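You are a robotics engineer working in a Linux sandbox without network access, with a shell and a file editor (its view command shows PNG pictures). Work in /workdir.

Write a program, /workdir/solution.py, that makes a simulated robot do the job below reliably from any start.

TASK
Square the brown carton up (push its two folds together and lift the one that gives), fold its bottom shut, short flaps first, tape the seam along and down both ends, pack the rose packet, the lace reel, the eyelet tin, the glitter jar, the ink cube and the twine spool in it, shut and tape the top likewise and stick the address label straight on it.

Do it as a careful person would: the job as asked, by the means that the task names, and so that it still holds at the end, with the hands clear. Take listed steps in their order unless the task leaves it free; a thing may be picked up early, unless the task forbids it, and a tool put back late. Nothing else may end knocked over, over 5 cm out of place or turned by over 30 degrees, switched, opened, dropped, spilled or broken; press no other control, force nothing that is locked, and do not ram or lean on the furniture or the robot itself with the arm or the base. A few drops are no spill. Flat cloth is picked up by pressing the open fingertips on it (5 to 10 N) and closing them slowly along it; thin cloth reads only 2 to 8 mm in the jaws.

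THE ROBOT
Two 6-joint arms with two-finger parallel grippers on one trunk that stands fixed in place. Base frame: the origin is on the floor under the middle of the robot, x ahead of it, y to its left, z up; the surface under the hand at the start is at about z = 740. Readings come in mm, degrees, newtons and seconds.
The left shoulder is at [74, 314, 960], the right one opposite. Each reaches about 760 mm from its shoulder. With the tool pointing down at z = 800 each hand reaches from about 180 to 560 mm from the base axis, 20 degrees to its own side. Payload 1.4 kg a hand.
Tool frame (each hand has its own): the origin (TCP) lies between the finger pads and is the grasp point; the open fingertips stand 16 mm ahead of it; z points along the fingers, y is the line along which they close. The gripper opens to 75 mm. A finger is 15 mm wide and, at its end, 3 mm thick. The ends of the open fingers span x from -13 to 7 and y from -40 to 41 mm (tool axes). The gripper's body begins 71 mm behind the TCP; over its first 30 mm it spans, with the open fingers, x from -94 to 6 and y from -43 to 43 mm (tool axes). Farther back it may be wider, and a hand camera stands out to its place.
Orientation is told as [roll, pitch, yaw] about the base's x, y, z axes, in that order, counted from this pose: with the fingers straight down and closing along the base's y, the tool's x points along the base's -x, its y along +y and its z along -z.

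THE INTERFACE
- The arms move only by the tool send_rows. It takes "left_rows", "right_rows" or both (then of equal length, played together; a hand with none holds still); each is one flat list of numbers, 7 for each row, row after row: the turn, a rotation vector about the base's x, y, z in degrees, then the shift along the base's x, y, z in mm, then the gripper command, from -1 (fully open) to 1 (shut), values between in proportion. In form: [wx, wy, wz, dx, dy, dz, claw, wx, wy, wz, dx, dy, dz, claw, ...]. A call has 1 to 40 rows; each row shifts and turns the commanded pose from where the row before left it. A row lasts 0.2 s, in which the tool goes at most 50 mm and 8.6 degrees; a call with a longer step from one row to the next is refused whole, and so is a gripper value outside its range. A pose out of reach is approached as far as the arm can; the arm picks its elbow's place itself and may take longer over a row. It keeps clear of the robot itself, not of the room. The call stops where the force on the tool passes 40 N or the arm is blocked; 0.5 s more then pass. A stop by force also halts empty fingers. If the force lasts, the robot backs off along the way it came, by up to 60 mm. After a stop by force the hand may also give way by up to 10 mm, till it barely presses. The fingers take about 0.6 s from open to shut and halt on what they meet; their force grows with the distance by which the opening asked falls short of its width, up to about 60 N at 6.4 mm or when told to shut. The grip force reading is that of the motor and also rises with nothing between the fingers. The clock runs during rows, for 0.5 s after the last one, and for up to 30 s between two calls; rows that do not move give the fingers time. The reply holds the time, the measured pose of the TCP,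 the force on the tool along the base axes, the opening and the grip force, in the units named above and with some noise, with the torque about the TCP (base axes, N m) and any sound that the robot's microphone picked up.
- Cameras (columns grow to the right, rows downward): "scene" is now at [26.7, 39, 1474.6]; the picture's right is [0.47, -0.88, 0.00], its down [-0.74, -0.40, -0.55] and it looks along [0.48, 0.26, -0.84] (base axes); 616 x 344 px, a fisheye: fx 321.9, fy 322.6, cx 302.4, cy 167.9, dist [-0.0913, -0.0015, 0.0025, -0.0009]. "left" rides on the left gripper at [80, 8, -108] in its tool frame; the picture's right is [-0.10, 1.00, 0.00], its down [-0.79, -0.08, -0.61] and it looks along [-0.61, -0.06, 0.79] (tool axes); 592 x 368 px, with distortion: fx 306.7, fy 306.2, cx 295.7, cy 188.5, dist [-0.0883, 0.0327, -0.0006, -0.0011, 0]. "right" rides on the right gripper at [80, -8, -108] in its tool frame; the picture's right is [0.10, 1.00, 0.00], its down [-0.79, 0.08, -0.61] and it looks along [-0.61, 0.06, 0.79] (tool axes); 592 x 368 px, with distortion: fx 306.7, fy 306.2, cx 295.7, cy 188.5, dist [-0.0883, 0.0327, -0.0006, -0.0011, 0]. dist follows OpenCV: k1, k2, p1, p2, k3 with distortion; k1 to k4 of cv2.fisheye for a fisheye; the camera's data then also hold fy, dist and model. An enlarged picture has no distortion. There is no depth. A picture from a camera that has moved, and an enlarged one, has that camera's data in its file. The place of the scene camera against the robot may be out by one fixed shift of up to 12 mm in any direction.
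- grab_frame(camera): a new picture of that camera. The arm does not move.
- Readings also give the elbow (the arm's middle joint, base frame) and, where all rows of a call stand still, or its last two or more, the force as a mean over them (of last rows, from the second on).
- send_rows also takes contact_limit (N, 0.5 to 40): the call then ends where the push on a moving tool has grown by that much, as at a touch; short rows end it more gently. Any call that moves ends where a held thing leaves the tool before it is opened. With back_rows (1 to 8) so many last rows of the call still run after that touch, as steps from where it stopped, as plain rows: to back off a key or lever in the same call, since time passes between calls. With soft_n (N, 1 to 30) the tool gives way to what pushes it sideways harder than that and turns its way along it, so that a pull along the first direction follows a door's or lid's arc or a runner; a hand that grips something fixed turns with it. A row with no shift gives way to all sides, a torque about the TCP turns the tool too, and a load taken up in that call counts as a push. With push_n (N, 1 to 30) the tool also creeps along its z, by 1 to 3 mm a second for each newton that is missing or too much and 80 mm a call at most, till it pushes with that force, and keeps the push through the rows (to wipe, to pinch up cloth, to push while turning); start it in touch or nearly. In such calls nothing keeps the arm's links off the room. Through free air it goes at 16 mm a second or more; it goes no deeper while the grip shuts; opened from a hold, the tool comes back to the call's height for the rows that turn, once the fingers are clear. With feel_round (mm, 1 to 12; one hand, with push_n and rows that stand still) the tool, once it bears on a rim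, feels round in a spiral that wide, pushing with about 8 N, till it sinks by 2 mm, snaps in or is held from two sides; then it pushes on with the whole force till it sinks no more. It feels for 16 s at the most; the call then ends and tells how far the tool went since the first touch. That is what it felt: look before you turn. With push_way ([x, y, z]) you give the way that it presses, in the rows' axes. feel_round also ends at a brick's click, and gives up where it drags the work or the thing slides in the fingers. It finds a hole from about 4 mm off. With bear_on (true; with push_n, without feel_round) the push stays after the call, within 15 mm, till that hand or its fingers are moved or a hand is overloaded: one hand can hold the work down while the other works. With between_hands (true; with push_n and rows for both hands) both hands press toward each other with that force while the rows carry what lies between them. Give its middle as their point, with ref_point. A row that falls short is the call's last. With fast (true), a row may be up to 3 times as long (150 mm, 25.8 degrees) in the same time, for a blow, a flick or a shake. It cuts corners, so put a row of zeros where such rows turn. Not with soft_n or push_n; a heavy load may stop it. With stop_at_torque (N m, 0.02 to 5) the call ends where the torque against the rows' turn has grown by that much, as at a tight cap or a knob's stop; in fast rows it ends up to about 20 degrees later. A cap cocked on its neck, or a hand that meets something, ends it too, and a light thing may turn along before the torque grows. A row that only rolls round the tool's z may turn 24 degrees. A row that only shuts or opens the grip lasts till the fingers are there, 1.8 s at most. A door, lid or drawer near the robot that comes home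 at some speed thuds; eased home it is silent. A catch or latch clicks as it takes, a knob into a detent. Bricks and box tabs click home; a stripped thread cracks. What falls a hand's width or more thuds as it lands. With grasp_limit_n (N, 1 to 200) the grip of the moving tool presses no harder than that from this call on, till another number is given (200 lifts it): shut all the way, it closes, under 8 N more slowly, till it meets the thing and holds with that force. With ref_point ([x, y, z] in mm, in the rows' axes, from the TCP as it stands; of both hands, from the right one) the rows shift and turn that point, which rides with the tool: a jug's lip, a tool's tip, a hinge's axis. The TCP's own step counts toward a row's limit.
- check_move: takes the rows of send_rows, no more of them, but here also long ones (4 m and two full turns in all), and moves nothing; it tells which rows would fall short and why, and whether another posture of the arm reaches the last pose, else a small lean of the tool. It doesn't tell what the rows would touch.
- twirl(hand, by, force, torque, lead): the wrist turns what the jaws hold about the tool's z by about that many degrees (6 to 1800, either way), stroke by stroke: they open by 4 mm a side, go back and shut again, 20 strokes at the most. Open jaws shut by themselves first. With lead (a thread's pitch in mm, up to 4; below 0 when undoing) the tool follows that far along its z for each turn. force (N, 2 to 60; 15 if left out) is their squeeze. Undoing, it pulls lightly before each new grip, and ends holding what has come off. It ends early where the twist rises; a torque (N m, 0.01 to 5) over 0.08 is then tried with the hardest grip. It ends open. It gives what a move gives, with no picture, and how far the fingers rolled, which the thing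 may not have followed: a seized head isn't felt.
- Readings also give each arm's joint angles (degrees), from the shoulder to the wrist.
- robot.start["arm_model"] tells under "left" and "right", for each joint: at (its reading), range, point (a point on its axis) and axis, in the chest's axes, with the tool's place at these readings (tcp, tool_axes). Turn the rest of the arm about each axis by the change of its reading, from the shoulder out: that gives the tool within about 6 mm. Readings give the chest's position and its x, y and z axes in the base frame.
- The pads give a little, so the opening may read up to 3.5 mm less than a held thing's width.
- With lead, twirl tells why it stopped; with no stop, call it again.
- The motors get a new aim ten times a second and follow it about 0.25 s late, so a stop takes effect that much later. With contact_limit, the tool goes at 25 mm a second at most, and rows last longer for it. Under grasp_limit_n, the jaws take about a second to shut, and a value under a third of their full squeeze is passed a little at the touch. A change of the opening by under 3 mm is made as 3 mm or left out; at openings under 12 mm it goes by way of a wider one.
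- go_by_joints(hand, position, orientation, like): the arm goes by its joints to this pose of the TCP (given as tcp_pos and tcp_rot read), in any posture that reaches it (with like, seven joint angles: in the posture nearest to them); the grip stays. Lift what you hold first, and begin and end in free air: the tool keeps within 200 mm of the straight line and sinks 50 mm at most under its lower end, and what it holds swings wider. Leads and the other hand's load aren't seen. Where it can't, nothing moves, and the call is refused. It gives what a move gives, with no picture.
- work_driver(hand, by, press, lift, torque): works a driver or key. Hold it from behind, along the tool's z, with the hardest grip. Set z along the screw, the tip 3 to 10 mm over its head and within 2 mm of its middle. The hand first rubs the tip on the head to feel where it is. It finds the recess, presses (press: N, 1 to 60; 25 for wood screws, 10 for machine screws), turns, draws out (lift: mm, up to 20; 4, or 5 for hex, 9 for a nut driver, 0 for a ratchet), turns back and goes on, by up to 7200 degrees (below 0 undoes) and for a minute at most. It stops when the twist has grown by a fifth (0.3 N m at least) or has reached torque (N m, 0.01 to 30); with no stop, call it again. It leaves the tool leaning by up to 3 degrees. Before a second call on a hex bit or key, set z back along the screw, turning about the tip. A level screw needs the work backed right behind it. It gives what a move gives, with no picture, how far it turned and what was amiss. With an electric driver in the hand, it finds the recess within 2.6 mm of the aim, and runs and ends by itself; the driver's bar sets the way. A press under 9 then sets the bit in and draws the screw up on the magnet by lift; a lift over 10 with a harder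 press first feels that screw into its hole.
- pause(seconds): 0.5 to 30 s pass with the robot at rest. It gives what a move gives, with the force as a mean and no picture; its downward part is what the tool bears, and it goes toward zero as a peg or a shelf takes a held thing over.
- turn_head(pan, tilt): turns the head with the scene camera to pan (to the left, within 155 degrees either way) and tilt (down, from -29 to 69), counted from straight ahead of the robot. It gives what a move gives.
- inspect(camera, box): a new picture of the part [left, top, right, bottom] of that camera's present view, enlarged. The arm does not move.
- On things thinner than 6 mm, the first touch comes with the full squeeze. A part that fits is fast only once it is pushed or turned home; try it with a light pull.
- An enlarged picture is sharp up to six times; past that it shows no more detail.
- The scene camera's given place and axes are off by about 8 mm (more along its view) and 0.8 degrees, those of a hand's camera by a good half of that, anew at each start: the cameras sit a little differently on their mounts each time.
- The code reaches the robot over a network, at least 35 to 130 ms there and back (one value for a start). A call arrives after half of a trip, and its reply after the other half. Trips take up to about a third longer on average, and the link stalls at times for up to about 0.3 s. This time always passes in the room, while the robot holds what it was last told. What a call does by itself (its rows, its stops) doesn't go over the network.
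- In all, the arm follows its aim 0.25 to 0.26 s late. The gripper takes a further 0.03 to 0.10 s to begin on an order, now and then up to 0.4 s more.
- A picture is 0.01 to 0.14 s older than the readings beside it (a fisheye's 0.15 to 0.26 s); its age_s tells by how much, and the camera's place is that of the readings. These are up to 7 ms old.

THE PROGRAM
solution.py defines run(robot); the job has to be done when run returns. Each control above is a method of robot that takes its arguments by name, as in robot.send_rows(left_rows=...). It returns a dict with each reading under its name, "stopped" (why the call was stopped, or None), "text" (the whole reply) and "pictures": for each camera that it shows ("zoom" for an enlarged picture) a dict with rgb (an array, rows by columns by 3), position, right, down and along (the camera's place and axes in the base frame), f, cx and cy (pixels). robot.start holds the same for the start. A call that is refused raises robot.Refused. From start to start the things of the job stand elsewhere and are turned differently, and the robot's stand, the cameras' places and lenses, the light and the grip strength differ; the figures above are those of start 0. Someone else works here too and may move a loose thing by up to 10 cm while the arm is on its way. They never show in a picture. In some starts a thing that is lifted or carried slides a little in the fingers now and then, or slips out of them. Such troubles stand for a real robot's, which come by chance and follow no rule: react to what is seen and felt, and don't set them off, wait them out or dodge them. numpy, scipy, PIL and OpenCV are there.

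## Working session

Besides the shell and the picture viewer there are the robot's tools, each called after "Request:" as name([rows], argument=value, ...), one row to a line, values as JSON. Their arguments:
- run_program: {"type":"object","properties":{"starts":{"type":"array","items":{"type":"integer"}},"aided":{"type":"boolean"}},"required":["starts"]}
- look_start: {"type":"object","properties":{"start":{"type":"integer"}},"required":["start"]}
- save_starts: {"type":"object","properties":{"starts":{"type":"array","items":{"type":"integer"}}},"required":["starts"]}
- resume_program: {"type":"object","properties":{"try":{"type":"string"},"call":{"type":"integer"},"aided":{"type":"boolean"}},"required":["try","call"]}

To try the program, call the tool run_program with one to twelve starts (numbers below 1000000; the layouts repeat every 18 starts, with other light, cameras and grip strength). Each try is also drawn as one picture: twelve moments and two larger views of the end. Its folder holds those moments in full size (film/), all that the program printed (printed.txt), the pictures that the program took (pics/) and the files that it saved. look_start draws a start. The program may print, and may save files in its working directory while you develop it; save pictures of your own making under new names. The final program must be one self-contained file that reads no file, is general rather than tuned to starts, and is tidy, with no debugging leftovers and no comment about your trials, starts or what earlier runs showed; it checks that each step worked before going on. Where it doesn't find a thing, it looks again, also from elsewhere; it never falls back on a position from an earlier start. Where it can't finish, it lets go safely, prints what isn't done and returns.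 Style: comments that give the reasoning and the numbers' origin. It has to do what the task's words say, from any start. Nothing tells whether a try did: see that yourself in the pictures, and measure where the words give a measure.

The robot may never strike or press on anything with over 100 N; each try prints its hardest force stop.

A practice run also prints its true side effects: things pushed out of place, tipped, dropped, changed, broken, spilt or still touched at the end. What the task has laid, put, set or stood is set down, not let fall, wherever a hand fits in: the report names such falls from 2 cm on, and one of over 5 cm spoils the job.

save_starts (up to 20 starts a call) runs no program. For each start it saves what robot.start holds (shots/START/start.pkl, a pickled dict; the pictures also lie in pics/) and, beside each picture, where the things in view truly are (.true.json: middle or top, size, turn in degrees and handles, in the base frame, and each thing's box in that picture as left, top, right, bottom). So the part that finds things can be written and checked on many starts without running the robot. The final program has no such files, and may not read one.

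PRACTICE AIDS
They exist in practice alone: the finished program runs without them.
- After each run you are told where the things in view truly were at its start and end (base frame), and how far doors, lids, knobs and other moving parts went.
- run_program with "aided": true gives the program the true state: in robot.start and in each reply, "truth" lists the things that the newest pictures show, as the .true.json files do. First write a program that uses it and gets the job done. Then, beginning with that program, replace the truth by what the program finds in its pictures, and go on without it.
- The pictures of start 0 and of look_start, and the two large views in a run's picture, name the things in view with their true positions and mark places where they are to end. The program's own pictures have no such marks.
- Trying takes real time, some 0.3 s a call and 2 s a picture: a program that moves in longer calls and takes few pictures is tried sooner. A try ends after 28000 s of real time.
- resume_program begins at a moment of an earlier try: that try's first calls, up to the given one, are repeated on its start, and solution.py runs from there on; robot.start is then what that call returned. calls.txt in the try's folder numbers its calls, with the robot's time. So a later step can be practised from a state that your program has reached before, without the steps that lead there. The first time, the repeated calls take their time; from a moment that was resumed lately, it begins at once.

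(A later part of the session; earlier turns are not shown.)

```bash
cd /workdir && cat src/07_things.py src/08_setup.py
```

```text
# --------------------------------------------------------------------------- loose things

# Colours as Cameras.hues gives them (the table is zero): the mean, and how far from it counts.
WHITE = vec((0.17, -0.12, 0.55), (0.12, 0.12, 0.28))
PALE = vec((0.19, -0.11, 0.20), (0.12, 0.11, 0.70))
TEAL = vec((-0.30, -0.09, -0.10), (0.20, 0.14, 0.80))
PINK = vec((0.55, -0.29, 0.08), (0.18, 0.14, 0.45))
GOLD = vec((0.45, 0.65, -0.25), (0.25, 0.33, 0.70))
PURPLE = vec((0.57, -0.80, -0.60), (0.33, 0.40, 1.00))
WOOD = vec((0.41, 0.25, 0.07), (0.14, 0.15, 0.40))
RED = vec((1.25, -0.08, -0.90), (0.42, 0.25, 0.90))
BOARD_COLOUR = vec((0.42, 0.21, -0.50), (0.20, 0.19, 3.00))
BLACK = vec((0.20, -0.15, -1.50), (0.25, 0.20, 0.75))


class Patch:
    """A level disc (size: radius) or rectangle (size: half sides) of one colour on a thing."""

    def __init__(self, colour, height, size, centre=(0, 0), hole=None):
        self.colour, self.height, self.size, self.centre, self.hole = colour, height, size, centre, hole
        self.radius = norm(vec(*centre)) + norm(np.atleast_1d(size))

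    def pattern(self, cells, cell):
        """Weights that score 1 where the patch has its colour and a 4 mm rim round it has not."""
        def beyond(size):
            return norm(cells - self.centre) - size if np.isscalar(size) else (np.abs(cells - self.centre) - size).max(-1)

        outward = beyond(self.size)
        if self.hole is not None:
            outward = np.maximum(outward, -beyond(self.hole))
        inside = np.clip(0.5 - outward / cell, 0, 1)
        rim = np.clip(0.5 - (outward - 4) / cell, 0, 1) - inside
        inside *= 0.1 + np.exp(np.minimum(outward, 0) / 4)        # the edge tells most about the place
        return (inside / inside.sum() - rim / rim.sum()).astype(np.float32)


class Thing:
    """Something to be found and handled.

    It looks the same when turned by `symmetry` (0 if round).  A match has to score `least`,
    which is about two thirds of what it scores in plain view.
    """

    def __init__(self, name, size, symmetry, least, patches):
        self.name, self.size, self.symmetry = name, vec(*size), symmetry
        self.least, self.patches = least, patches
        self.radius = norm(self.size[:2]) / 2 if symmetry else size[0] / 2
        self.height = size[2]
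        self.place = None

    def blocks(self, place=None):
        """A box round it, or two crossed ones for a round thing."""
        place, half = place or self.place, self.size / 2
        if self.symmetry:
            return [Block(place(0, 0, TABLE + half[2]), place.axes, half)]
        return [Block(place(0, 0, TABLE + half[2]), turn(EZ, yaw), half * (0.95, 0.5, 1)) for yaw in (0, 60, 120)]


class Gun(Thing):
    """The tape gun on its side.  Its frame: the handle's middle, u toward the roller."""

    def blocks(self, place=None):
        place = place or self.place
        parts = ((3, 0, 65, 13), (127, 28, 50, 50), (205, -16, 42, 32), (52, 38, 18, 28))
        return [Block(place(u, v, TABLE + 29), place.axes, (a, b, 29)) for u, v, a, b in parts]


def things_of_the_job():
    """Sizes and marks as measured in pictures."""
    return (
        Thing("rose packet", (85, 52, 34), 180, 0.45,
              [Patch(WHITE, 34, (37, 21)), Patch(TEAL, 34, (42.5, 26), hole=(37, 21))]),
        Thing("lace reel", (54, 54, 26), 0, 0.57, [Patch(WHITE, 26, 17.5), Patch(PINK, 26, 27, hole=17.5)]),
        Thing("eyelet tin", (52, 52, 26), 0, 0.6, [Patch(PALE, 26, 25.5)]),
        Thing("ink cube", (50, 50, 24), 90, 0.28, [Patch(PURPLE, 24, (25, 25)), Patch(PURPLE, 2, (25, 25))]),
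        Thing("glitter jar", (45, 45, 39), 0, 0.52, [Patch(WHITE, 40, 16), Patch(GOLD, 40, 22.5, hole=16)]),
        Thing("twine spool", (46, 46, 38), 0, 0.65, [Patch(WOOD, 38, 23)]),
        Gun("tape gun", (307, 125, 58), 360, 0.45,
            [Patch(RED, 57, 36, (127, 27.5)), Patch(BLACK, 55, 12.5, (233, -33)), Patch(RED, 42, (62, 12), (3, 0))]),
        Thing("address label", (114, 76, 75), 180, 0.55, [Patch(WHITE, 75, (57, 38))]))


class Terrain:
    """Where the table ends and where it holds things that are none of the job's."""

    XS, YS, CELL = np.arange(120, 880, 4), np.arange(-860, 620, 4), 4
    HEIGHT = TABLE + 62               # of the stapler, the tallest of those near the work

    def __init__(self, eyes, survey, known):
        points = grid(self.XS, self.YS, [TABLE])[:, :, 0]
        bare = eyes.is_table(survey, eyes.plan_view(survey, self.XS, self.YS)).astype(np.uint8)
        table = np.zeros_like(bare)
        cv2.fillConvexPoly(table, cv2.convexHull(cv2.findNonZero(cv2.morphologyEx(bare, cv2.MORPH_OPEN, np.ones((7, 7))))), 1)
        for block in known:
            grown = Block(block.centre, block.axes, block.half + 8)
            bare |= np.isfinite(grown.entry(survey.position, points - survey.position))
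        others = cv2.morphologyEx((1 - bare) & (table | (points[..., 0] > 620)), cv2.MORPH_OPEN, np.ones((4, 4)))
        self.to_edge, self.to_others = (self.CELL * (cv2.distanceTransform(free, cv2.DIST_L2, 5) - 0.5)
                                        for free in (table, 1 - others))
        self.near_edge = float(points[:, np.abs(self.YS + 50) < 200][table[:, np.abs(self.YS + 50) < 200] > 0, 0].min())

    def read(self, distances, points):
        return sample(distances, (points[..., 1::-1] - (self.YS[0], self.XS[0])) / self.CELL)

    def distance(self, points):
        return np.hypot(np.maximum(self.read(self.to_others, points), 0), np.maximum(points[..., 2] - self.HEIGHT, 0))


class Eyes(Cameras):
    """Finds things in pictures."""

    def likeness(self, view, rgb, colour):
        spread = colour[1] * ((1.25, 1.25, 2.2) if view.arm else 1)         # a hand shades what it looks at
        return 1 / (1 + (((self.hues(view, rgb) - colour[0]) / spread)**2).sum(-1)**3).astype(np.float32)

    def match(self, view, thing, centre, reach, cell, yaws, base=TABLE, taken=()):
        """Lays each patch's plane out flat and slides the patch over it: best score and place."""
        span = int(max(patch.radius for patch in thing.patches) / cell) + int(6 / cell)
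        ticks = [np.arange(-n - span, n + span + 1) * cell for n in (np.ones(2) * reach / cell).astype(int)]
        xs, ys = centre[0] + ticks[0], centre[1] + ticks[1]
        cells = grid(*[np.arange(-span, span + 1) * cell] * 2)
        letters = np.ones((1 + 2 * int(1.6 / cell),) * 2)         # closing wipes out the print
        maps = [cv2.morphologyEx(self.likeness(view, self.plan_view(view, xs, ys, base + patch.height), patch.colour),
                                 cv2.MORPH_CLOSE, letters) for patch in thing.patches]
        spots = grid(xs[span:-span], ys[span:-span], [TABLE])[:, :, 0]
        free = np.ones(spots.shape[:2], bool)
        for block in taken:
            free &= block.distance(spots) > 10
        best = (-1, None)
        for yaw in yaws:
            own = cells @ Place(ZERO, yaw).axes[:2, :2]
            scores = free * np.mean([cv2.matchTemplate(image, patch.pattern(own, cell), cv2.TM_CCORR)
                                     for image, patch in zip(maps, thing.patches)], 0)
            if scores.max() > best[0]:
                best = scores.max(), Place(spots[np.unravel_index(scores.argmax(), free.shape)], yaw)
        return best

    def find(self, view, thing, centre, reach, yaws=None, base=TABLE, taken=()):
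        """A thing's place within `reach` of a point, coarsely and then finely; None if not there."""
        size = max(patch.radius for patch in thing.patches)
        step = 200 / size if thing.symmetry else 0                # degrees that move its rim 3.5 mm
        low, high = yaws or (0, thing.symmetry)
        place = self.match(view, thing, centre, reach, 2, np.arange(low, high + 0.1, step or 1), base, taken)[1]
        for reach, cell, part in ((5, 1, 0.33), (2, 0.5, 0.1)):
            turns = np.unique(place.yaw + step * part * np.arange(-3, 4))
            score, place = self.match(view, thing, place.centre, reach, cell, turns, base)
        self.score = score
        return place if score > thing.least else None

    def contour(self, view, carton):
        """The carton's outline in a view: plate numbers, points in the plates' frames, and for each
        the way along the edge and the way out.  Only points that nothing hides or backs are kept."""
        plates, rows = carton.plates(), []
        for number, plate in enumerate(plates):
            eye = (view.position - plate.centre) @ plate.axes
            for along, out, side, face in itertools.product((0, 1), (0, 1), (-1, 1), (-1, 1)):
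                if along != out and (eye[out] * side > plate.half[out]) != (eye[2] * face > plate.half[2]):
                    count = int(plate.half[along] / 4)
                    points = np.zeros((count, 3)) + plate.half * (side * np.eye(3)[out] + face * EZ)
                    points[:, along] = np.linspace(4 - plate.half[along], plate.half[along] - 4, count)
                    rows += [np.r_[number, point, np.eye(3)[along], side * np.eye(3)[out] + face * EZ] for point in points]
        rows = np.array(rows)
        points, tangents, normals = on_plates(plates, rows)
        pixels, across = across_edges(view, points, tangents, 0.3 * normals)
        rays = view.rays(pixels + 2 * across)
        clear = np.isinf([plate.entry(view.position, view.rays(pixels + k * across)) for plate in plates for k in (2, 7)]).all(0)
        for arm in self.rig.arms:
            centres, radii = arm.balls(arm.joints)
            clear &= (norm(np.cross(rays[:, None], centres - view.position)) > radii + 6).all(1)
        return rows[clear & view.shows(points, 8)]

    def fit_carton(self, view, carton, loose, reach, most_twist):
        """Shifts, turns and bends the carton's model onto its outline; also tells what share of that fits."""
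        board = cv2.GaussianBlur(self.likeness(view, cv2.GaussianBlur(view.rgb, (0, 0), 0.8), BOARD_COLOUR), (0, 0), 0.8)

        def outline(model, rows):
            points, tangents, normals = on_plates(model.plates(), rows)
            return across_edges(view, points, tangents, 0.3 * normals)

        rows = self.contour(view, carton)
        points, across = on_plates(carton.plates(), rows)[0], outline(carton, rows)[1]
        shifts = grid(*[np.arange(-reach, reach + 1, 5)] * 2, [0]).reshape(-1, 1, 3)
        best = (-1, None)
        for twist in np.linspace(-most_twist, most_twist, max(11, most_twist // 3 + 1)):
            pixels = view.pixels(carton.place.centre + (points - carton.place.centre) @ turn(EZ, twist).T + shifts)
            scores = (sample(board, pixels - 7 * across) * (1 - sample(board, pixels + 7 * across))).sum(1)
            if scores.max() > best[0]:
                best = scores.max(), carton.but(place=carton.place.moved((*shifts[scores.argmax(), 0, :2], twist)))
        carton, values = best[1], np.zeros(8)
        spreads = vec(15, 15, 5, *[15 if name in loose else 1 for name in ("corner", "short", "short", "long", "long")])
        for pixel_reach in (25, 16, 9, 5, 3):
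            rows = self.contour(view, carton.varied(values))
            pixels, across = outline(carton.varied(values), rows)
            steps = np.arange(-pixel_reach - 2, pixel_reach + 2.1, 0.5)
            offsets, heights = steepest(-np.gradient(profiles(board, pixels, across, steps), 0.5, axis=1), steps, pixel_reach)
            good = (heights > 0.12) & (np.abs(offsets) < pixel_reach)
            if good.sum() < 20:
                return 0, None
            found = (pixels + offsets[:, None] * across)[good]
            values = fit(lambda v: ((view.pixels(on_plates(carton.varied(v).plates(), rows[good])[0]) - found) * across[good]).sum(1),
                         values, spreads, pixel_reach / 2.5, rounds=2)
        self.score, self.seen = good.mean(), (view, pixels, good)
        return good.mean(), carton.varied(values)

    def survey(self, low=(170, -820), high=(830, 570)):
        """Enlarged scene pictures of a part of the table, joined as if seen straight down."""
        counts = np.ceil(np.subtract(high, low) / 380).astype(int)
        xs, ys = (np.linspace(a, b, n + 1) for a, b, n in zip(low, high, counts))
        return self.stitch([self.take(around=grid(xs[i:i + 2] + (-15, 15), ys[j:j + 2] + (-15, 15), [TABLE]).reshape(-1, 3))
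                            for i in range(counts[0]) for j in range(counts[1])], low, high)

    def stitch(self, tiles, low, high, cell=0.7):
        xs, ys = np.arange(low[0], high[0] + 90, cell), np.arange(low[1] - 60, high[1] + 60, cell)
        rgb = 0
        for view in [self.corrected(self.latest["scene"])] + tiles:
            plan = self.plan_view(view, xs, ys)
            rgb = np.where(plan.any(-1, keepdims=True), plan, rgb)
        x, y, z = view.position
        joined = View(dict(rgb=rgb, position=view.position, right=EY, down=EX, along=-EZ, f=(z - TABLE) / cell,
                           cx=(y - ys[0]) / cell, cy=(x - xs[0]) / cell))
        joined.camera, joined.arm = "scene", None
        return joined


# ---------------------------------------------------------------------------- getting ready

class Setup:
    """What the robot knows of the table, and how it comes to know it."""

    def __init__(self, robot):
        self.rig = Rig(robot)
        self.eyes = Eyes(self.rig)
        self.left, self.right = self.rig.arms
        *self.items, self.gun, self.label = things_of_the_job()
        self.carton = None

    def attempt(self, step, *args, tries=3):
        """Does a step; if it fails, gets the hands clear and tries again."""
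        for left in reversed(range(tries)):
            try:
                return step(*args)
            except Trouble as trouble:
                print(f"At {self.rig.reply['clock']:.0f} s: {trouble}.")
                self.withdraw()
                if not left:
                    raise

    def withdraw(self):
        """Lets go of any flap, backs both hands off the way they point, and parks them."""
        rig = self.rig
        for arm in rig.arms[::-1]:                              # the left hand tends to be the one that holds
            if 1.5 < arm.width < 6:
                rig.grip(arm, 35)
            arm.cargo = arm.cargo[:0]
            rig.back_off(arm)
        for arm in rig.arms * 2:                                # one may have to wait for the other
            with contextlib.suppress(Trouble):
                rig.park(arm)

    def note(self, thing, place):
        """Remembers where a thing lies, or with None that it has left the table."""
        thing.place = place
        self.rig.obstacles[thing.name] = thing.blocks() if place else []

    def note_carton(self, carton):
        self.carton = carton
        self.rig.obstacles["carton"] = carton.plates()

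    def calibrate(self):
        """Both hands look at the flat carton from many postures; that shows their errors."""
        rig, eyes = self.rig, self.eyes
        rig.park()
        rig.read(rig.robot.turn_head(**HEAD))
        eyes.latest.clear()
        rig.obstacles["back"] = [Block(vec(900, 0, 900), np.eye(3), (340, 900, 300))]
        place = eyes.find_flat_carton()
        halves = [[place(u + a, b, TABLE) for a in (-135, 135) for b in (-165, 165)] for u in (-15, 185)]
        views = [eyes.take(around=half) for half in halves]
        outline, normals = flat_outline()
        beside = place.centre + ((outline + 25 * normals) * (1, 1, 0) + TABLE * EZ) @ place.axes.T
        for arm in rig.arms:
            for joints in eyes.viewpoints(arm, place, 15):
                try:
                    rig.travel(arm, Aim(*arm.chain(joints)[:2]), FULL_OPEN)
                except Trouble:
                    continue                                    # one view less does no harm
                views.append(eyes.take(arm))
            rig.park(arm)
            eyes.learn_table([view for view in views if view.arm is arm], beside)
        if place.off(eyes.find_flat_carton())[0] > 8:
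            raise Trouble("the carton was moved while the cameras looked at it")
        self.views = views
        self.note_carton(Carton(eyes.calibrate(views, place), lying=True, corner=2))
        for arm in rig.arms:
            rig.forget_aim(arm, told=arm.told)

    def survey(self):
        """Finds everything on the table."""
        rig, eyes = self.rig, self.eyes
        rig.park()
        view = self.view = eyes.survey()
        known = self.carton.plates()
        searches = [(self.gun, vec(390, -500, 0), (220, 260), (-45, 55)), (self.label, vec(650, -280, 0), (190, 240), None)]
        for thing, centre, reach, yaws in searches + [(item, vec(470, 70, 0), (290, 420), None) for item in self.items]:
            self.note(thing, eyes.find(view, thing, centre, reach, yaws, taken=known))
            if thing.place is None:
                raise Trouble(f"the {thing.name} is not to be seen")
            if thing is not self.label:
                known += thing.blocks()
        rig.terrain = Terrain(eyes, view, known)
        # The instruction card leans back from about 70 mm behind the label's middle.
        rig.obstacles["back"] = [Block(vec(self.label.place.centre[0] + 255, 0, 880), np.eye(3), (200, 900, 140))]
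```

```bash
cd /workdir && cat src/09_handling.py src/15_job.py; cat dev2/stage.py dev2/mk.py dev2/s1.py dev2/off.py
```

```text
# ------------------------------------------------------------------- handling small things

GENTLE = 10                           # N: holds any of the six things and dents none
HOVER = 75                            # mm back from a grasp, where the hand's camera sees the thing


class Grasp:
    """How a hand holds a thing: it leans by `pitch` toward `yaw`, counted from the thing's own."""

    def __init__(self, arm, thing, yaw, pitch):
        self.arm, self.thing, self.yaw, self.pitch = arm, thing, yaw, pitch
        self.opening = min(thing.size[1] + 20, FULL_OPEN)

    def at(self, place, base=TABLE):
        """The aim with the thing standing at a place.  A high hold leaves room to its neighbours."""
        axes = leaning(heading(place.yaw + self.yaw), self.pitch)
        pads = place(0, 0, base + self.thing.height - 8)
        return Aim(pads + axes @ vec(3, 0, 9), axes)


class Handling(Setup):
    """Picks things up, sets them down and drags them."""

    def fits(self, arm, aims, opening, ignore=()):
        """Room that a hand has at some aims close to the table, to limits and to other things."""
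        room = arm.room(*aims)
        if room > 0:
            joints = [arm.solve(aim.tip, aim.axes)[0] for aim in aims]
            room = min(room, self.rig.gap(arm, joints, opening, TABLE - 8, ignore).min() + 3)
        return room

    def ease(self, grasp, place):
        aim = grasp.at(place)
        aims = aim, aim.back(HOVER), aim.shifted(50 * EZ)
        return self.fits(grasp.arm, aims, grasp.opening, [grasp.thing.name])

    def grasps(self, arm, thing, place, steepest_lean=45):
        """The best grasp for each lean that has one, the most upright and roomy first."""
        outward = yaw_of(place.centre - arm.points[0]) - place.yaw
        yaws = np.arange(0, 360, thing.symmetry) if thing.symmetry else outward + np.arange(-90, 91, 15)
        rated = []
        for pitch in range(-10, steepest_lean + 1, 5):
            options = [Grasp(arm, thing, yaw, pitch) for yaw in yaws]
            room, grasp = max(((min(self.ease(g, place), 12) - abs(wrap(g.yaw - outward)) / 90, g)
                               for g in options), key=lambda pair: pair[0])
            if room > 1:
                rated.append((room - abs(pitch) / 2, grasp))
        return [grasp for _, grasp in sorted(rated, key=lambda pair: -pair[0])]

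    def look_for(self, thing):
        """Finds a thing anew with the scene camera, near its old place and then anywhere."""
        self.rig.park()
        others = [block for name, blocks in self.rig.obstacles.items() if name != thing.name for block in blocks]
        near = [block.centre + vec(x, y, 0) for block in thing.blocks() for x in (-165, 165) for y in (-165, 165)]
        yaws = (thing.place.yaw - 20, thing.place.yaw + 20) if thing is self.gun else None
        place = (self.eyes.find(self.eyes.take(around=near), thing, thing.place.centre, 130, yaws, taken=others)
                 or self.eyes.find(self.eyes.survey(), thing, vec(470, -100, 0), (290, 600), taken=others))
        if place is None:
            raise Trouble(f"the {thing.name} is not to be seen")
        self.note(thing, place)

    def still_there(self, arm, thing):
        """Checks a thing's place with the hand's camera; False if it has been moved far."""
        old = thing.place
        yaws = (old.yaw - 12, old.yaw + 12) if thing.symmetry else None
        place = self.eyes.find(self.eyes.take(arm), thing, old.centre, 12, yaws)
        if place is None:
            self.look_for(thing)
            return False
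        self.note(thing, place if thing.symmetry else Place(place.centre, old.yaw))
        return True

    def pick(self, grasp):
        """Lifts a thing.  False, with the hand empty and clear, if the plan has to be made anew."""
        rig, arm, thing = self.rig, grasp.arm, grasp.thing
        rig.travel(arm, grasp.at(thing.place).back(HOVER), grasp.opening)
        if not self.still_there(arm, thing):
            return False
        aim = grasp.at(thing.place)
        rig.move(arm, aim.back(45))
        rig.settle(arm, within=1.5)
        if rig.move(arm, aim, may_stop=True, contact_limit=18):
            rig.grip(arm, 0, GENTLE)
            if self.holds(grasp) and rig.shift(arm, 50 * EZ, rest=1, may_stop=True) and self.holds(grasp):
                middle = (thing.place(0, 0, TABLE + thing.height / 2) - aim.tip) @ aim.axes
                arm.cargo = vec((*middle, thing.radius))
                self.rig.obstacles[thing.name] = []
                return True
        self.let_go(grasp)
        self.look_for(thing)
        return False

    def holds(self, grasp):
        return -7 < grasp.arm.width - grasp.thing.size[1] < 3

    def let_go(self, grasp, opening=None):
        arm = grasp.arm
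        self.rig.grip(arm, opening or grasp.opening)
        arm.cargo = arm.cargo[:0]
        self.rig.move(arm, arm.aim.back(HOVER - 15) if arm.aim.tip[2] < TABLE + 40 else arm.aim)

    def put(self, grasp, place):
        """Carries a held thing to a place on the table and sets it down."""
        rig, arm, aim = self.rig, grasp.arm, grasp.at(place)
        rig.travel(arm, aim.shifted(50 * EZ))
        rig.move(arm, aim.shifted(8 * EZ))
        rig.move(arm, aim.shifted(-EZ), step=3)
        self.let_go(grasp)
        self.note(grasp.thing, place)

    def pressing(self, place, spot, yaw, pitch):
        """The aim for both fingertips to lie on a spot (u, v, z) of a thing at a place."""
        axes = leaning(heading(place.yaw + yaw), pitch)
        return Aim(place(*spot) - 7 * axes[:, 0], axes)

    def plan_drag(self, arm, name, start, end, spots, opening):
        """The spot, yaw and lean with which a hand best drags a thing; None if there is none."""
        end = Place(end.centre, start.yaw + wrap(end.yaw - start.yaw))
        outward = np.mean([yaw_of(place.centre - arm.points[0]) - place.yaw for place in (start, end)])
        best = (2, None)
        for spot in spots:
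            for pitch in (20, 30, 40):
                for yaw in outward + vec(0, -20, 20, -40, 40):
                    aims = [self.pressing(place, spot, yaw, pitch) for place in (start, end)]
                    aims += [aims[0].toward(aims[1], 0.5)] + [aim.shifted(55 * EZ) for aim in aims]
                    rating = min(self.fits(arm, aims, opening, [name]), 15) - pitch / 20 + 2
                    if rating > best[0]:
                        best = rating, (spot, yaw, pitch)
        return best[1]

    def drag(self, arm, start, end, plan, opening, force):
        """Presses on a thing with both fingertips and slides it; they grip better than the table."""
        rig = self.rig
        first, last = (self.pressing(place, *plan) for place in (start, end))
        rig.move(arm, first.shifted(8 * EZ))
        rig.settle(arm, within=1.5)
        height = rig.bear(arm, first, -force * EZ)[2] * EZ
        pull = 0.4 * force * unit(last.tip - first.tip + 1e-6)
        rig.move(arm, *[aim.shifted(height).pushing(pull - force * EZ) for aim in (first, last)], step=8, rest=1)
        rig.push_home(arm, force)
        rig.lift_off(arm, 50 * EZ)

    def room_at(self, thing, points, radius):
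        """Gaps that a disc at each of some points on the table leaves to everything else."""
        terrain = self.rig.terrain
        room = np.minimum(terrain.distance(points), terrain.read(terrain.to_edge, points) + 15)
        for name, blocks in self.rig.obstacles.items():
            for block in blocks if name != thing.name else ():
                room = np.minimum(room, block.distance(points))
        return room - radius

    def plan_move(self, thing, keep_out):
        """A grasp, and a free place outside some blocks where the left hand can take it again."""
        spots = grid(np.arange(225, 680, 8), np.arange(0, 580, 8), [TABLE + 10]).reshape(-1, 3)
        radius = (thing.radius + thing.size[0] / 2) / 2
        room = self.room_at(thing, spots, radius)
        usable = (room > 16) & (np.min([block.distance(spots) for block in keep_out], 0) > thing.radius + 3)
        stretch = np.maximum(norm(at_height(self.left.points[0], TABLE) - spots) - 450, 0)
        # Just enough room for fingers is best: that leaves the most for the things to come.
        cost = np.abs(room - 30) * np.where(room < 30, 2, 0.1) + stretch / 5 + norm(spots - thing.place.centre) / 60
        spots = spots[usable][np.argsort(cost[usable])]
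        for arm in self.rig.arms:
            near = spots[norm(spots - at_height(arm.points[0], TABLE)) < 620]
            for grasp in self.grasps(arm, thing, thing.place):
                for spot in near[:150:3]:
                    for swing in (0, -30, 30, -60, 60):
                        place = Place(spot, yaw_of(spot - arm.points[0]) - grasp.yaw + swing)
                        if self.ease(grasp, place) > 4:
                            return grasp, place
        return None

    def plan_turn(self, thing):
        """For a box that lies too far off and askew: a drag after which a hand can take it."""
        for arm in sorted(self.rig.arms, key=lambda arm: norm(thing.place.centre - arm.points[0])):
            outward = yaw_of(thing.place.centre - arm.points[0])
            yaw = thing.place.yaw + wrap(outward - thing.place.yaw, thing.symmetry or 1)
            ends = thing.place(0, 0, TABLE + 10) + grid(np.arange(-90, 21, 10), np.arange(-90, 91, 10), [0]).reshape(-1, 3)
            ways = np.linspace(thing.place(0, 0, TABLE + 10), ends, 5)[1:]
            room = self.room_at(thing, ways, thing.radius)
            cost = norm(ends - arm.points[0]) / 8 - np.minimum(room[-1], 25) - 3 * np.minimum(room.min(0), 0)
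            for end in ends[np.argsort(cost)[:6]]:
                place = Place(end, yaw)
                if self.grasps(arm, thing, place):
                    plan = self.plan_drag(arm, thing.name, thing.place, place, [(0, 0, TABLE + thing.height)], 30)
                    if plan:
                        return arm, place, plan
        return None

    def move_aside(self, thing, keep_out):
        """Takes a thing to the left, out of some blocks.  False if there is no way to do it now."""
        for _ in range(5):
            move = self.plan_move(thing, keep_out)
            if move:
                self.rig.park(*[arm for arm in self.rig.arms if arm is not move[0].arm])
                if self.pick(move[0]):
                    self.put(*move)
                    return True
                continue
            twist = self.plan_turn(thing)
            if twist is None:
                return False
            arm, end, plan = twist
            self.rig.park(*[other for other in self.rig.arms if other is not arm])
            self.rig.travel(arm, self.pressing(thing.place, *plan).shifted(55 * EZ), 30)
            if self.still_there(arm, thing):
                self.drag(arm, thing.place, end, plan, 30, 5)
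                self.note(thing, end)
                self.look_for(thing)
        return False


# -------------------------------------------------------------------------------- the job

class Job(Labelling):
    """Puts the steps in order.  Each begins with a look, so it can be tried again."""

    def shut_and_tape(self, centre, lift):
        for deepest in (158, 163, 166):
            self.attempt(self.bring, 90, self.carton.place.centre, lift)
            self.attempt(self.fold_shorts, deepest)
            self.attempt(self.bring, 180, centre, lift)
            if self.attempt(self.tape_shut):
                return
        raise Trouble("the long flaps jam on the short ones")

    def turn_upright(self):
        self.attempt(self.turn_over)
        # Nearer than for taping, so that the hand reaches into it upright.
        self.attempt(self.bring, 90, vec(max(345, self.rig.terrain.near_edge + 65), max(self.work[1], -25), 0), 16)

    def steps(self):
        attempt = self.attempt
        return [("finding the things", lambda: (attempt(self.calibrate), attempt(self.survey))),
                ("making room", lambda: attempt(self.make_room)),
                ("squaring the carton up", lambda: attempt(self.erect, tries=4)),
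                ("shutting and taping the bottom", lambda: self.shut_and_tape(self.work, 16)),
                ("turning the carton over", self.turn_upright),
                *[(f"packing the {name}", lambda name=name: attempt(self.pack, name)) for name in PLACES],
                # Filled, it is slid, not lifted; farther left, the gun gets down its lower near end.
                ("shutting and taping the top", lambda: self.shut_and_tape(vec(WORK_X + 12, 28, 0), 2)),
                ("putting the tape gun back", lambda: attempt(self.return_gun)),
                ("sticking the label on", lambda: attempt(self.stick_label))]


def run(robot):
    job = Job(robot)
    steps = job.steps()
    try:
        while steps:
            steps[0][1]()
            steps.pop(0)
        job.rig.park()
        print("The carton is packed, taped and labelled.")
    except Trouble as trouble:
        print(f"Giving up: {trouble}.  Not done: {', '.join(name for name, _ in steps)}.")
TRIES=2
ABBR=lambda n:''.join(w[0] for w in n.split()[2:])
_follow=Rig.follow
def follow(s,paths,**k):
    try: return _follow(s,paths,**k)
    finally:
        if VERBOSE[0]: log('    f',s.robot.n,*[f'{a.name[0]} {a.aim.tip} F{a.aim.force} lag{a.lag} read{vec(*s.reply[a.name+"_wrist_force"]).round()} w{a.width}' for a in paths],*s.sounds[follow.n:]); follow.n=len(s.sounds)
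follow.n=0; Rig.follow=follow; VERBOSE=[False]
def loud(f):
    def g(j):
        VERBOSE[0]=True
        try: f(j)
        finally: VERBOSE[0]=False
    return g
class Dev(TOP):
    pics=0
    def mark(s,word):
        spy=s.rig.robot
        if not spy.truth: log('  @',word,spy.n); return
        r=spy.grab_frame(camera='scene'); cv2.imwrite(f'm{spy.n:03d}_{word}.png',r['pictures']['scene']['rgb'][...,::-1]); c=spy.now.get('brown carton')
        log('  @',word,spy.n,'t%.0f'%spy.clock,*((c['centre'],c['yaw'],c['tilt']) if c else ()),*['%s=%g'%(ABBR(k),t['now']) for k,t in spy.now.items() if k.startswith('brown carton') and 'now' in t and abs(t['now'])>2 and k[13:]!='back wall'],
            *[f'| {a.name[0]} {a.lag} F{vec(*s.rig.reply[a.name+"_wrist_force"]).round()} w{a.width}' for a in s.rig.arms if np.abs(a.joints-PARKED).max()>6])
    def see_flat_carton(s):
        p=super().see_flat_carton(); log('  flat',p.centre[:2],round(p.yaw,1),s.rig.robot.now.get('brown carton',{}).get('centre')); return p
    def see_carton(s,*a,**k):
        expected=s.carton
        try: c=super().see_carton(*a,**k)
        finally:
            if hasattr(s.eyes,'seen'):
                v,px,good=s.eyes.seen; im=v.rgb.copy()
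                for p,g in zip(px,good): cv2.circle(im,(int(p[0]+.5),int(p[1]+.5)),1,(0,255,255) if g else (255,0,0),-1)
                cv2.imwrite(f'c{s.rig.robot.n:03d}.png',im[...,::-1]); pickle.dump(freeze(dict(view=v,expected=expected,a=a,hues=s.eyes.table_hues,q=[x.reading for x in s.rig.arms])),open(f'c{s.rig.robot.n:03d}.pkl','wb')); del s.eyes.seen
        log('  see',s.rig.robot.n,c.place.centre[:2],'%.1f corner %.1f'%(c.place.yaw,c.corner),vec(*c.short),vec(*c.long),'score %.2f'%s.eyes.score,'off %.0f %.0f'%expected.place.off(c.place)); s.mark('seen'); return c
    def pick(s,g):
        ok=super().pick(g); log('  pick',g.thing.name,g.arm.name,g.pitch,ok,g.arm.width,'score %.2f'%s.eyes.score,s.rig.robot.n); return ok
    def attempt(s,step,*a,**k):
        r=super().attempt(step,*a,tries=TRIES); log(' ok',step.__name__,s.rig.robot.n,'t%.0f'%s.rig.robot.clock); return r
    def withdraw(s):
        log(*[l.strip()[19:60] for l in traceback.format_exc().splitlines() if l.startswith('  File')][1:]); s.mark('trouble'); super().withdraw()
    def still_there(s,arm,thing):
        old=thing.place; ok=super().still_there(arm,thing)
        if not ok or thing is s.gun: log('  still',thing.name,ok,'score %.2f'%s.eyes.score,'off %.0f %.0f'%old.off(thing.place))
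        return ok
    def put(s,g,p): super().put(g,p); log('  put',p.centre[:2])
    def drag(s,arm,a,b,*k): log('  drag',a.centre[:2],round(a.yaw,1),b.centre[:2],round(b.yaw,1),k); loud(lambda j:TOP.drag(s,arm,a,b,*k))(s)
def print(*a): log('PRINT',*a)
def checkpoint(job,name):
    drop=lambda d,*k:{a:b for a,b in d.items() if a not in k}
    e=drop(vars(job.eyes),'seen'); e['latest']={}
    S=dict(job=drop(vars(job),'views','view'),rig=drop(vars(job.rig),'reply'),eyes=e,arms=[vars(a) for a in job.rig.arms],n=job.rig.robot.n,name=name,truth=job.rig.robot.truth)
    pickle.dump(freeze(S),open(f'k_{name}.pkl','wb')); log('==',name,'call',S['n'],'t%.0f'%job.rig.robot.clock)
def play(robot,stages):
    spy=Spy(robot); job=Dev(spy); t0=time.time(); first=0; stages=stages(job)
    if STATE:
        import zlib; D=restore(job,pickle.loads(zlib.decompress(base64.b64decode(STATE)))); spy.n=D['n']; first=[k for k,_ in stages].index(FIRST) if FIRST else [k for k,_ in stages].index(D['name'])+1
    try:
        for name,f in stages[first:]:
            f(job); checkpoint(job,name)
            if name==LAST: break
    except Exception: log('\n'.join([l[:200] for l in traceback.format_exc().splitlines() if l.startswith('  File') or not l.startswith(' ')][-6:])); job.mark('fail'); checkpoint(job,'fail')
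    log('real %.0f'%(time.time()-t0))
def _look(s,word):
    v=s.eyes.take(s.right); n=s.rig.robot.n; cv2.imwrite(f'h{n:03d}_{word}.png',v.rgb[...,::-1]); t=s.rig.robot.now.get('red tape gun')
    pickle.dump(freeze(dict(view=v,pose=s.right.pose,gun=t,hues=s.eyes.table_hues)),open(f'h{n:03d}.pkl','wb'))
    log('  look',word,n,'lag',s.right.lag,'w',s.right.width,*((t['centre'],t['handles'],t['yaw'],t['tilt']) if t else ()))
def _rolled(s,grip,u,z,e,F,drift):
    O,G=grip.gun_in(s.right.pose); p=s.seam(); d=(O+G@ROLLER-p(0,0,s.carton.top))@p.axes; r=s.rig
    log('   %3d %6.1f %5.1f %2d %-8s-> u %6.1f v %4.1f z %5.1f e %4.1f'%(r.robot.n,u,z,e,F,*d,np.degrees(np.arcsin(-G[2,0]))),drift,'L',s.left.lag.round(),*[l.split('heard')[1] for l in r.sounds[_rolled.n:]]); _rolled.n=len(r.sounds)
_rolled.n=0; Dev.look=_look; Dev.rolled=_rolled
def _packed(s,thing):
    v=s.eyes.take(s.left); n=s.rig.robot.n; cv2.imwrite(f'p{n:03d}.png',v.rgb[...,::-1]); box=s.crosswise(); T=s.rig.robot.now
    pickle.dump(freeze(dict(view=v,box=box,truth=T,hues=s.eyes.table_hues)),open(f'p{n:03d}.pkl','wb'))
    c=T.get('brown carton inside'); 
    if c: o=Place(vec(*(c.get('centre') or c.get('top'))),-90+wrap(c['yaw']+90,180)); log('  packed',thing.name,n,*[f"| {i.name} {(vec(*T[i.name]['centre'])-o(0,0,FLOOR+i.height/2))@o.axes} {T[i.name]['tilt']}" for i in s.items if i.name in T and norm((T[i.name]['centre']-o.centre)[:2])<130])
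Dev.packed=_packed
#!/usr/bin/env python3
"mk.py STAGES.py [last] [run checkpoint]: joins src and the harness into solution.py"
import sys,glob,base64,zlib,re,pickle,py_compile
a=sys.argv[1:]; src=''.join(open(f).read() for f in sorted(glob.glob('/workdir/src/[0-9]*.py')))
top=re.findall(r'^class (\w+)',src,re.M)[-1]; state=''
if len(a)>3:
    raw=open(f'/workdir/runs/{a[2]}/k_{a[3]}.pkl','rb').read(); state=base64.b64encode(zlib.compress(raw)).decode(); print('resume',a[2],'call',dict(pickle.loads(raw)[1])['n'])
d='/workdir/dev2/'
open('/workdir/solution.py','w').write(src+open(d+'spy.py').read()+f'TOP={top}\nLAST={a[1] if len(a)>1 else None!r}\nSTATE={state!r}\nFIRST={a[4] if len(a)>4 else None!r}\n'+open(d+'stage.py').read()+open(d+'s1.py').read()+(open(d+a[0]).read() if a[0]!='s1.py' else ''))
py_compile.compile('/workdir/solution.py',doraise=True)
NAMES=['find','room','square','bottom','over','reel','tin','packet','jar','spool','cube','top','gun','label']
def show(j):
    j.rig.park(); c=j.carton; v=j.eyes.take(around=[c.place(a,b,z) for a in(-170,170) for b in(-130,130) for z in (TABLE,c.top)]); cv2.imwrite(f'z{j.rig.robot.n:03d}.png',v.rgb[...,::-1])
def run(robot):
    play(robot,lambda j:[(n,lambda j,f=f:f()) for n,(_,f) in zip(NAMES,j.steps())]+[('show',show)]+MORE)
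MORE=[]
exec(open('/workdir/dev2/lib.py').read())
_src=open('/workdir/dev2/spy.py').read().replace("_out = open('out.txt', 'w')","_out=sys.stdout"); exec(_src)
def load(path,n=0):
    class R: start=pickle.load(open(f'/workdir/shots/{n%18}/start.pkl','rb'))
    rig=Rig(R); eyes=(Eyes if 'Eyes' in globals() else Cameras)(rig)
    D=thaw(pickle.load(open(path,'rb')),{'left':rig.left,'right':rig.right,'@rig':rig,'@eyes':eyes,'@spy':R})
    return rig,eyes,D
def ring(place):
    o,n=flat_outline(); return place.centre+((o+n*25)*[1,1,0]+TABLE*EZ)@place.axes.T
NAMES=['rose packet','lace reel','eyelet tin','glitter jar','ink cube','twine spool']
def truth_map(t,place):
    "maps true xy/yaw into my frame, given the carton in both"
    d=place.yaw-t['yaw']; return lambda o,key='centre': Place(place.centre+turn(EZ,d)@(at_height(np.ravel(o[key]),0)-at_height(t['centre'],0)),o.get('yaw',0)+d)
def loadjob(path,n=0,cls=None):
    class R: start=pickle.load(open(f'/workdir/shots/{n%18}/start.pkl','rb'))
    job=(cls or globals().get('Job') or Setup)(R); D=restore(job,pickle.load(open(path,'rb'))); return job,D
```

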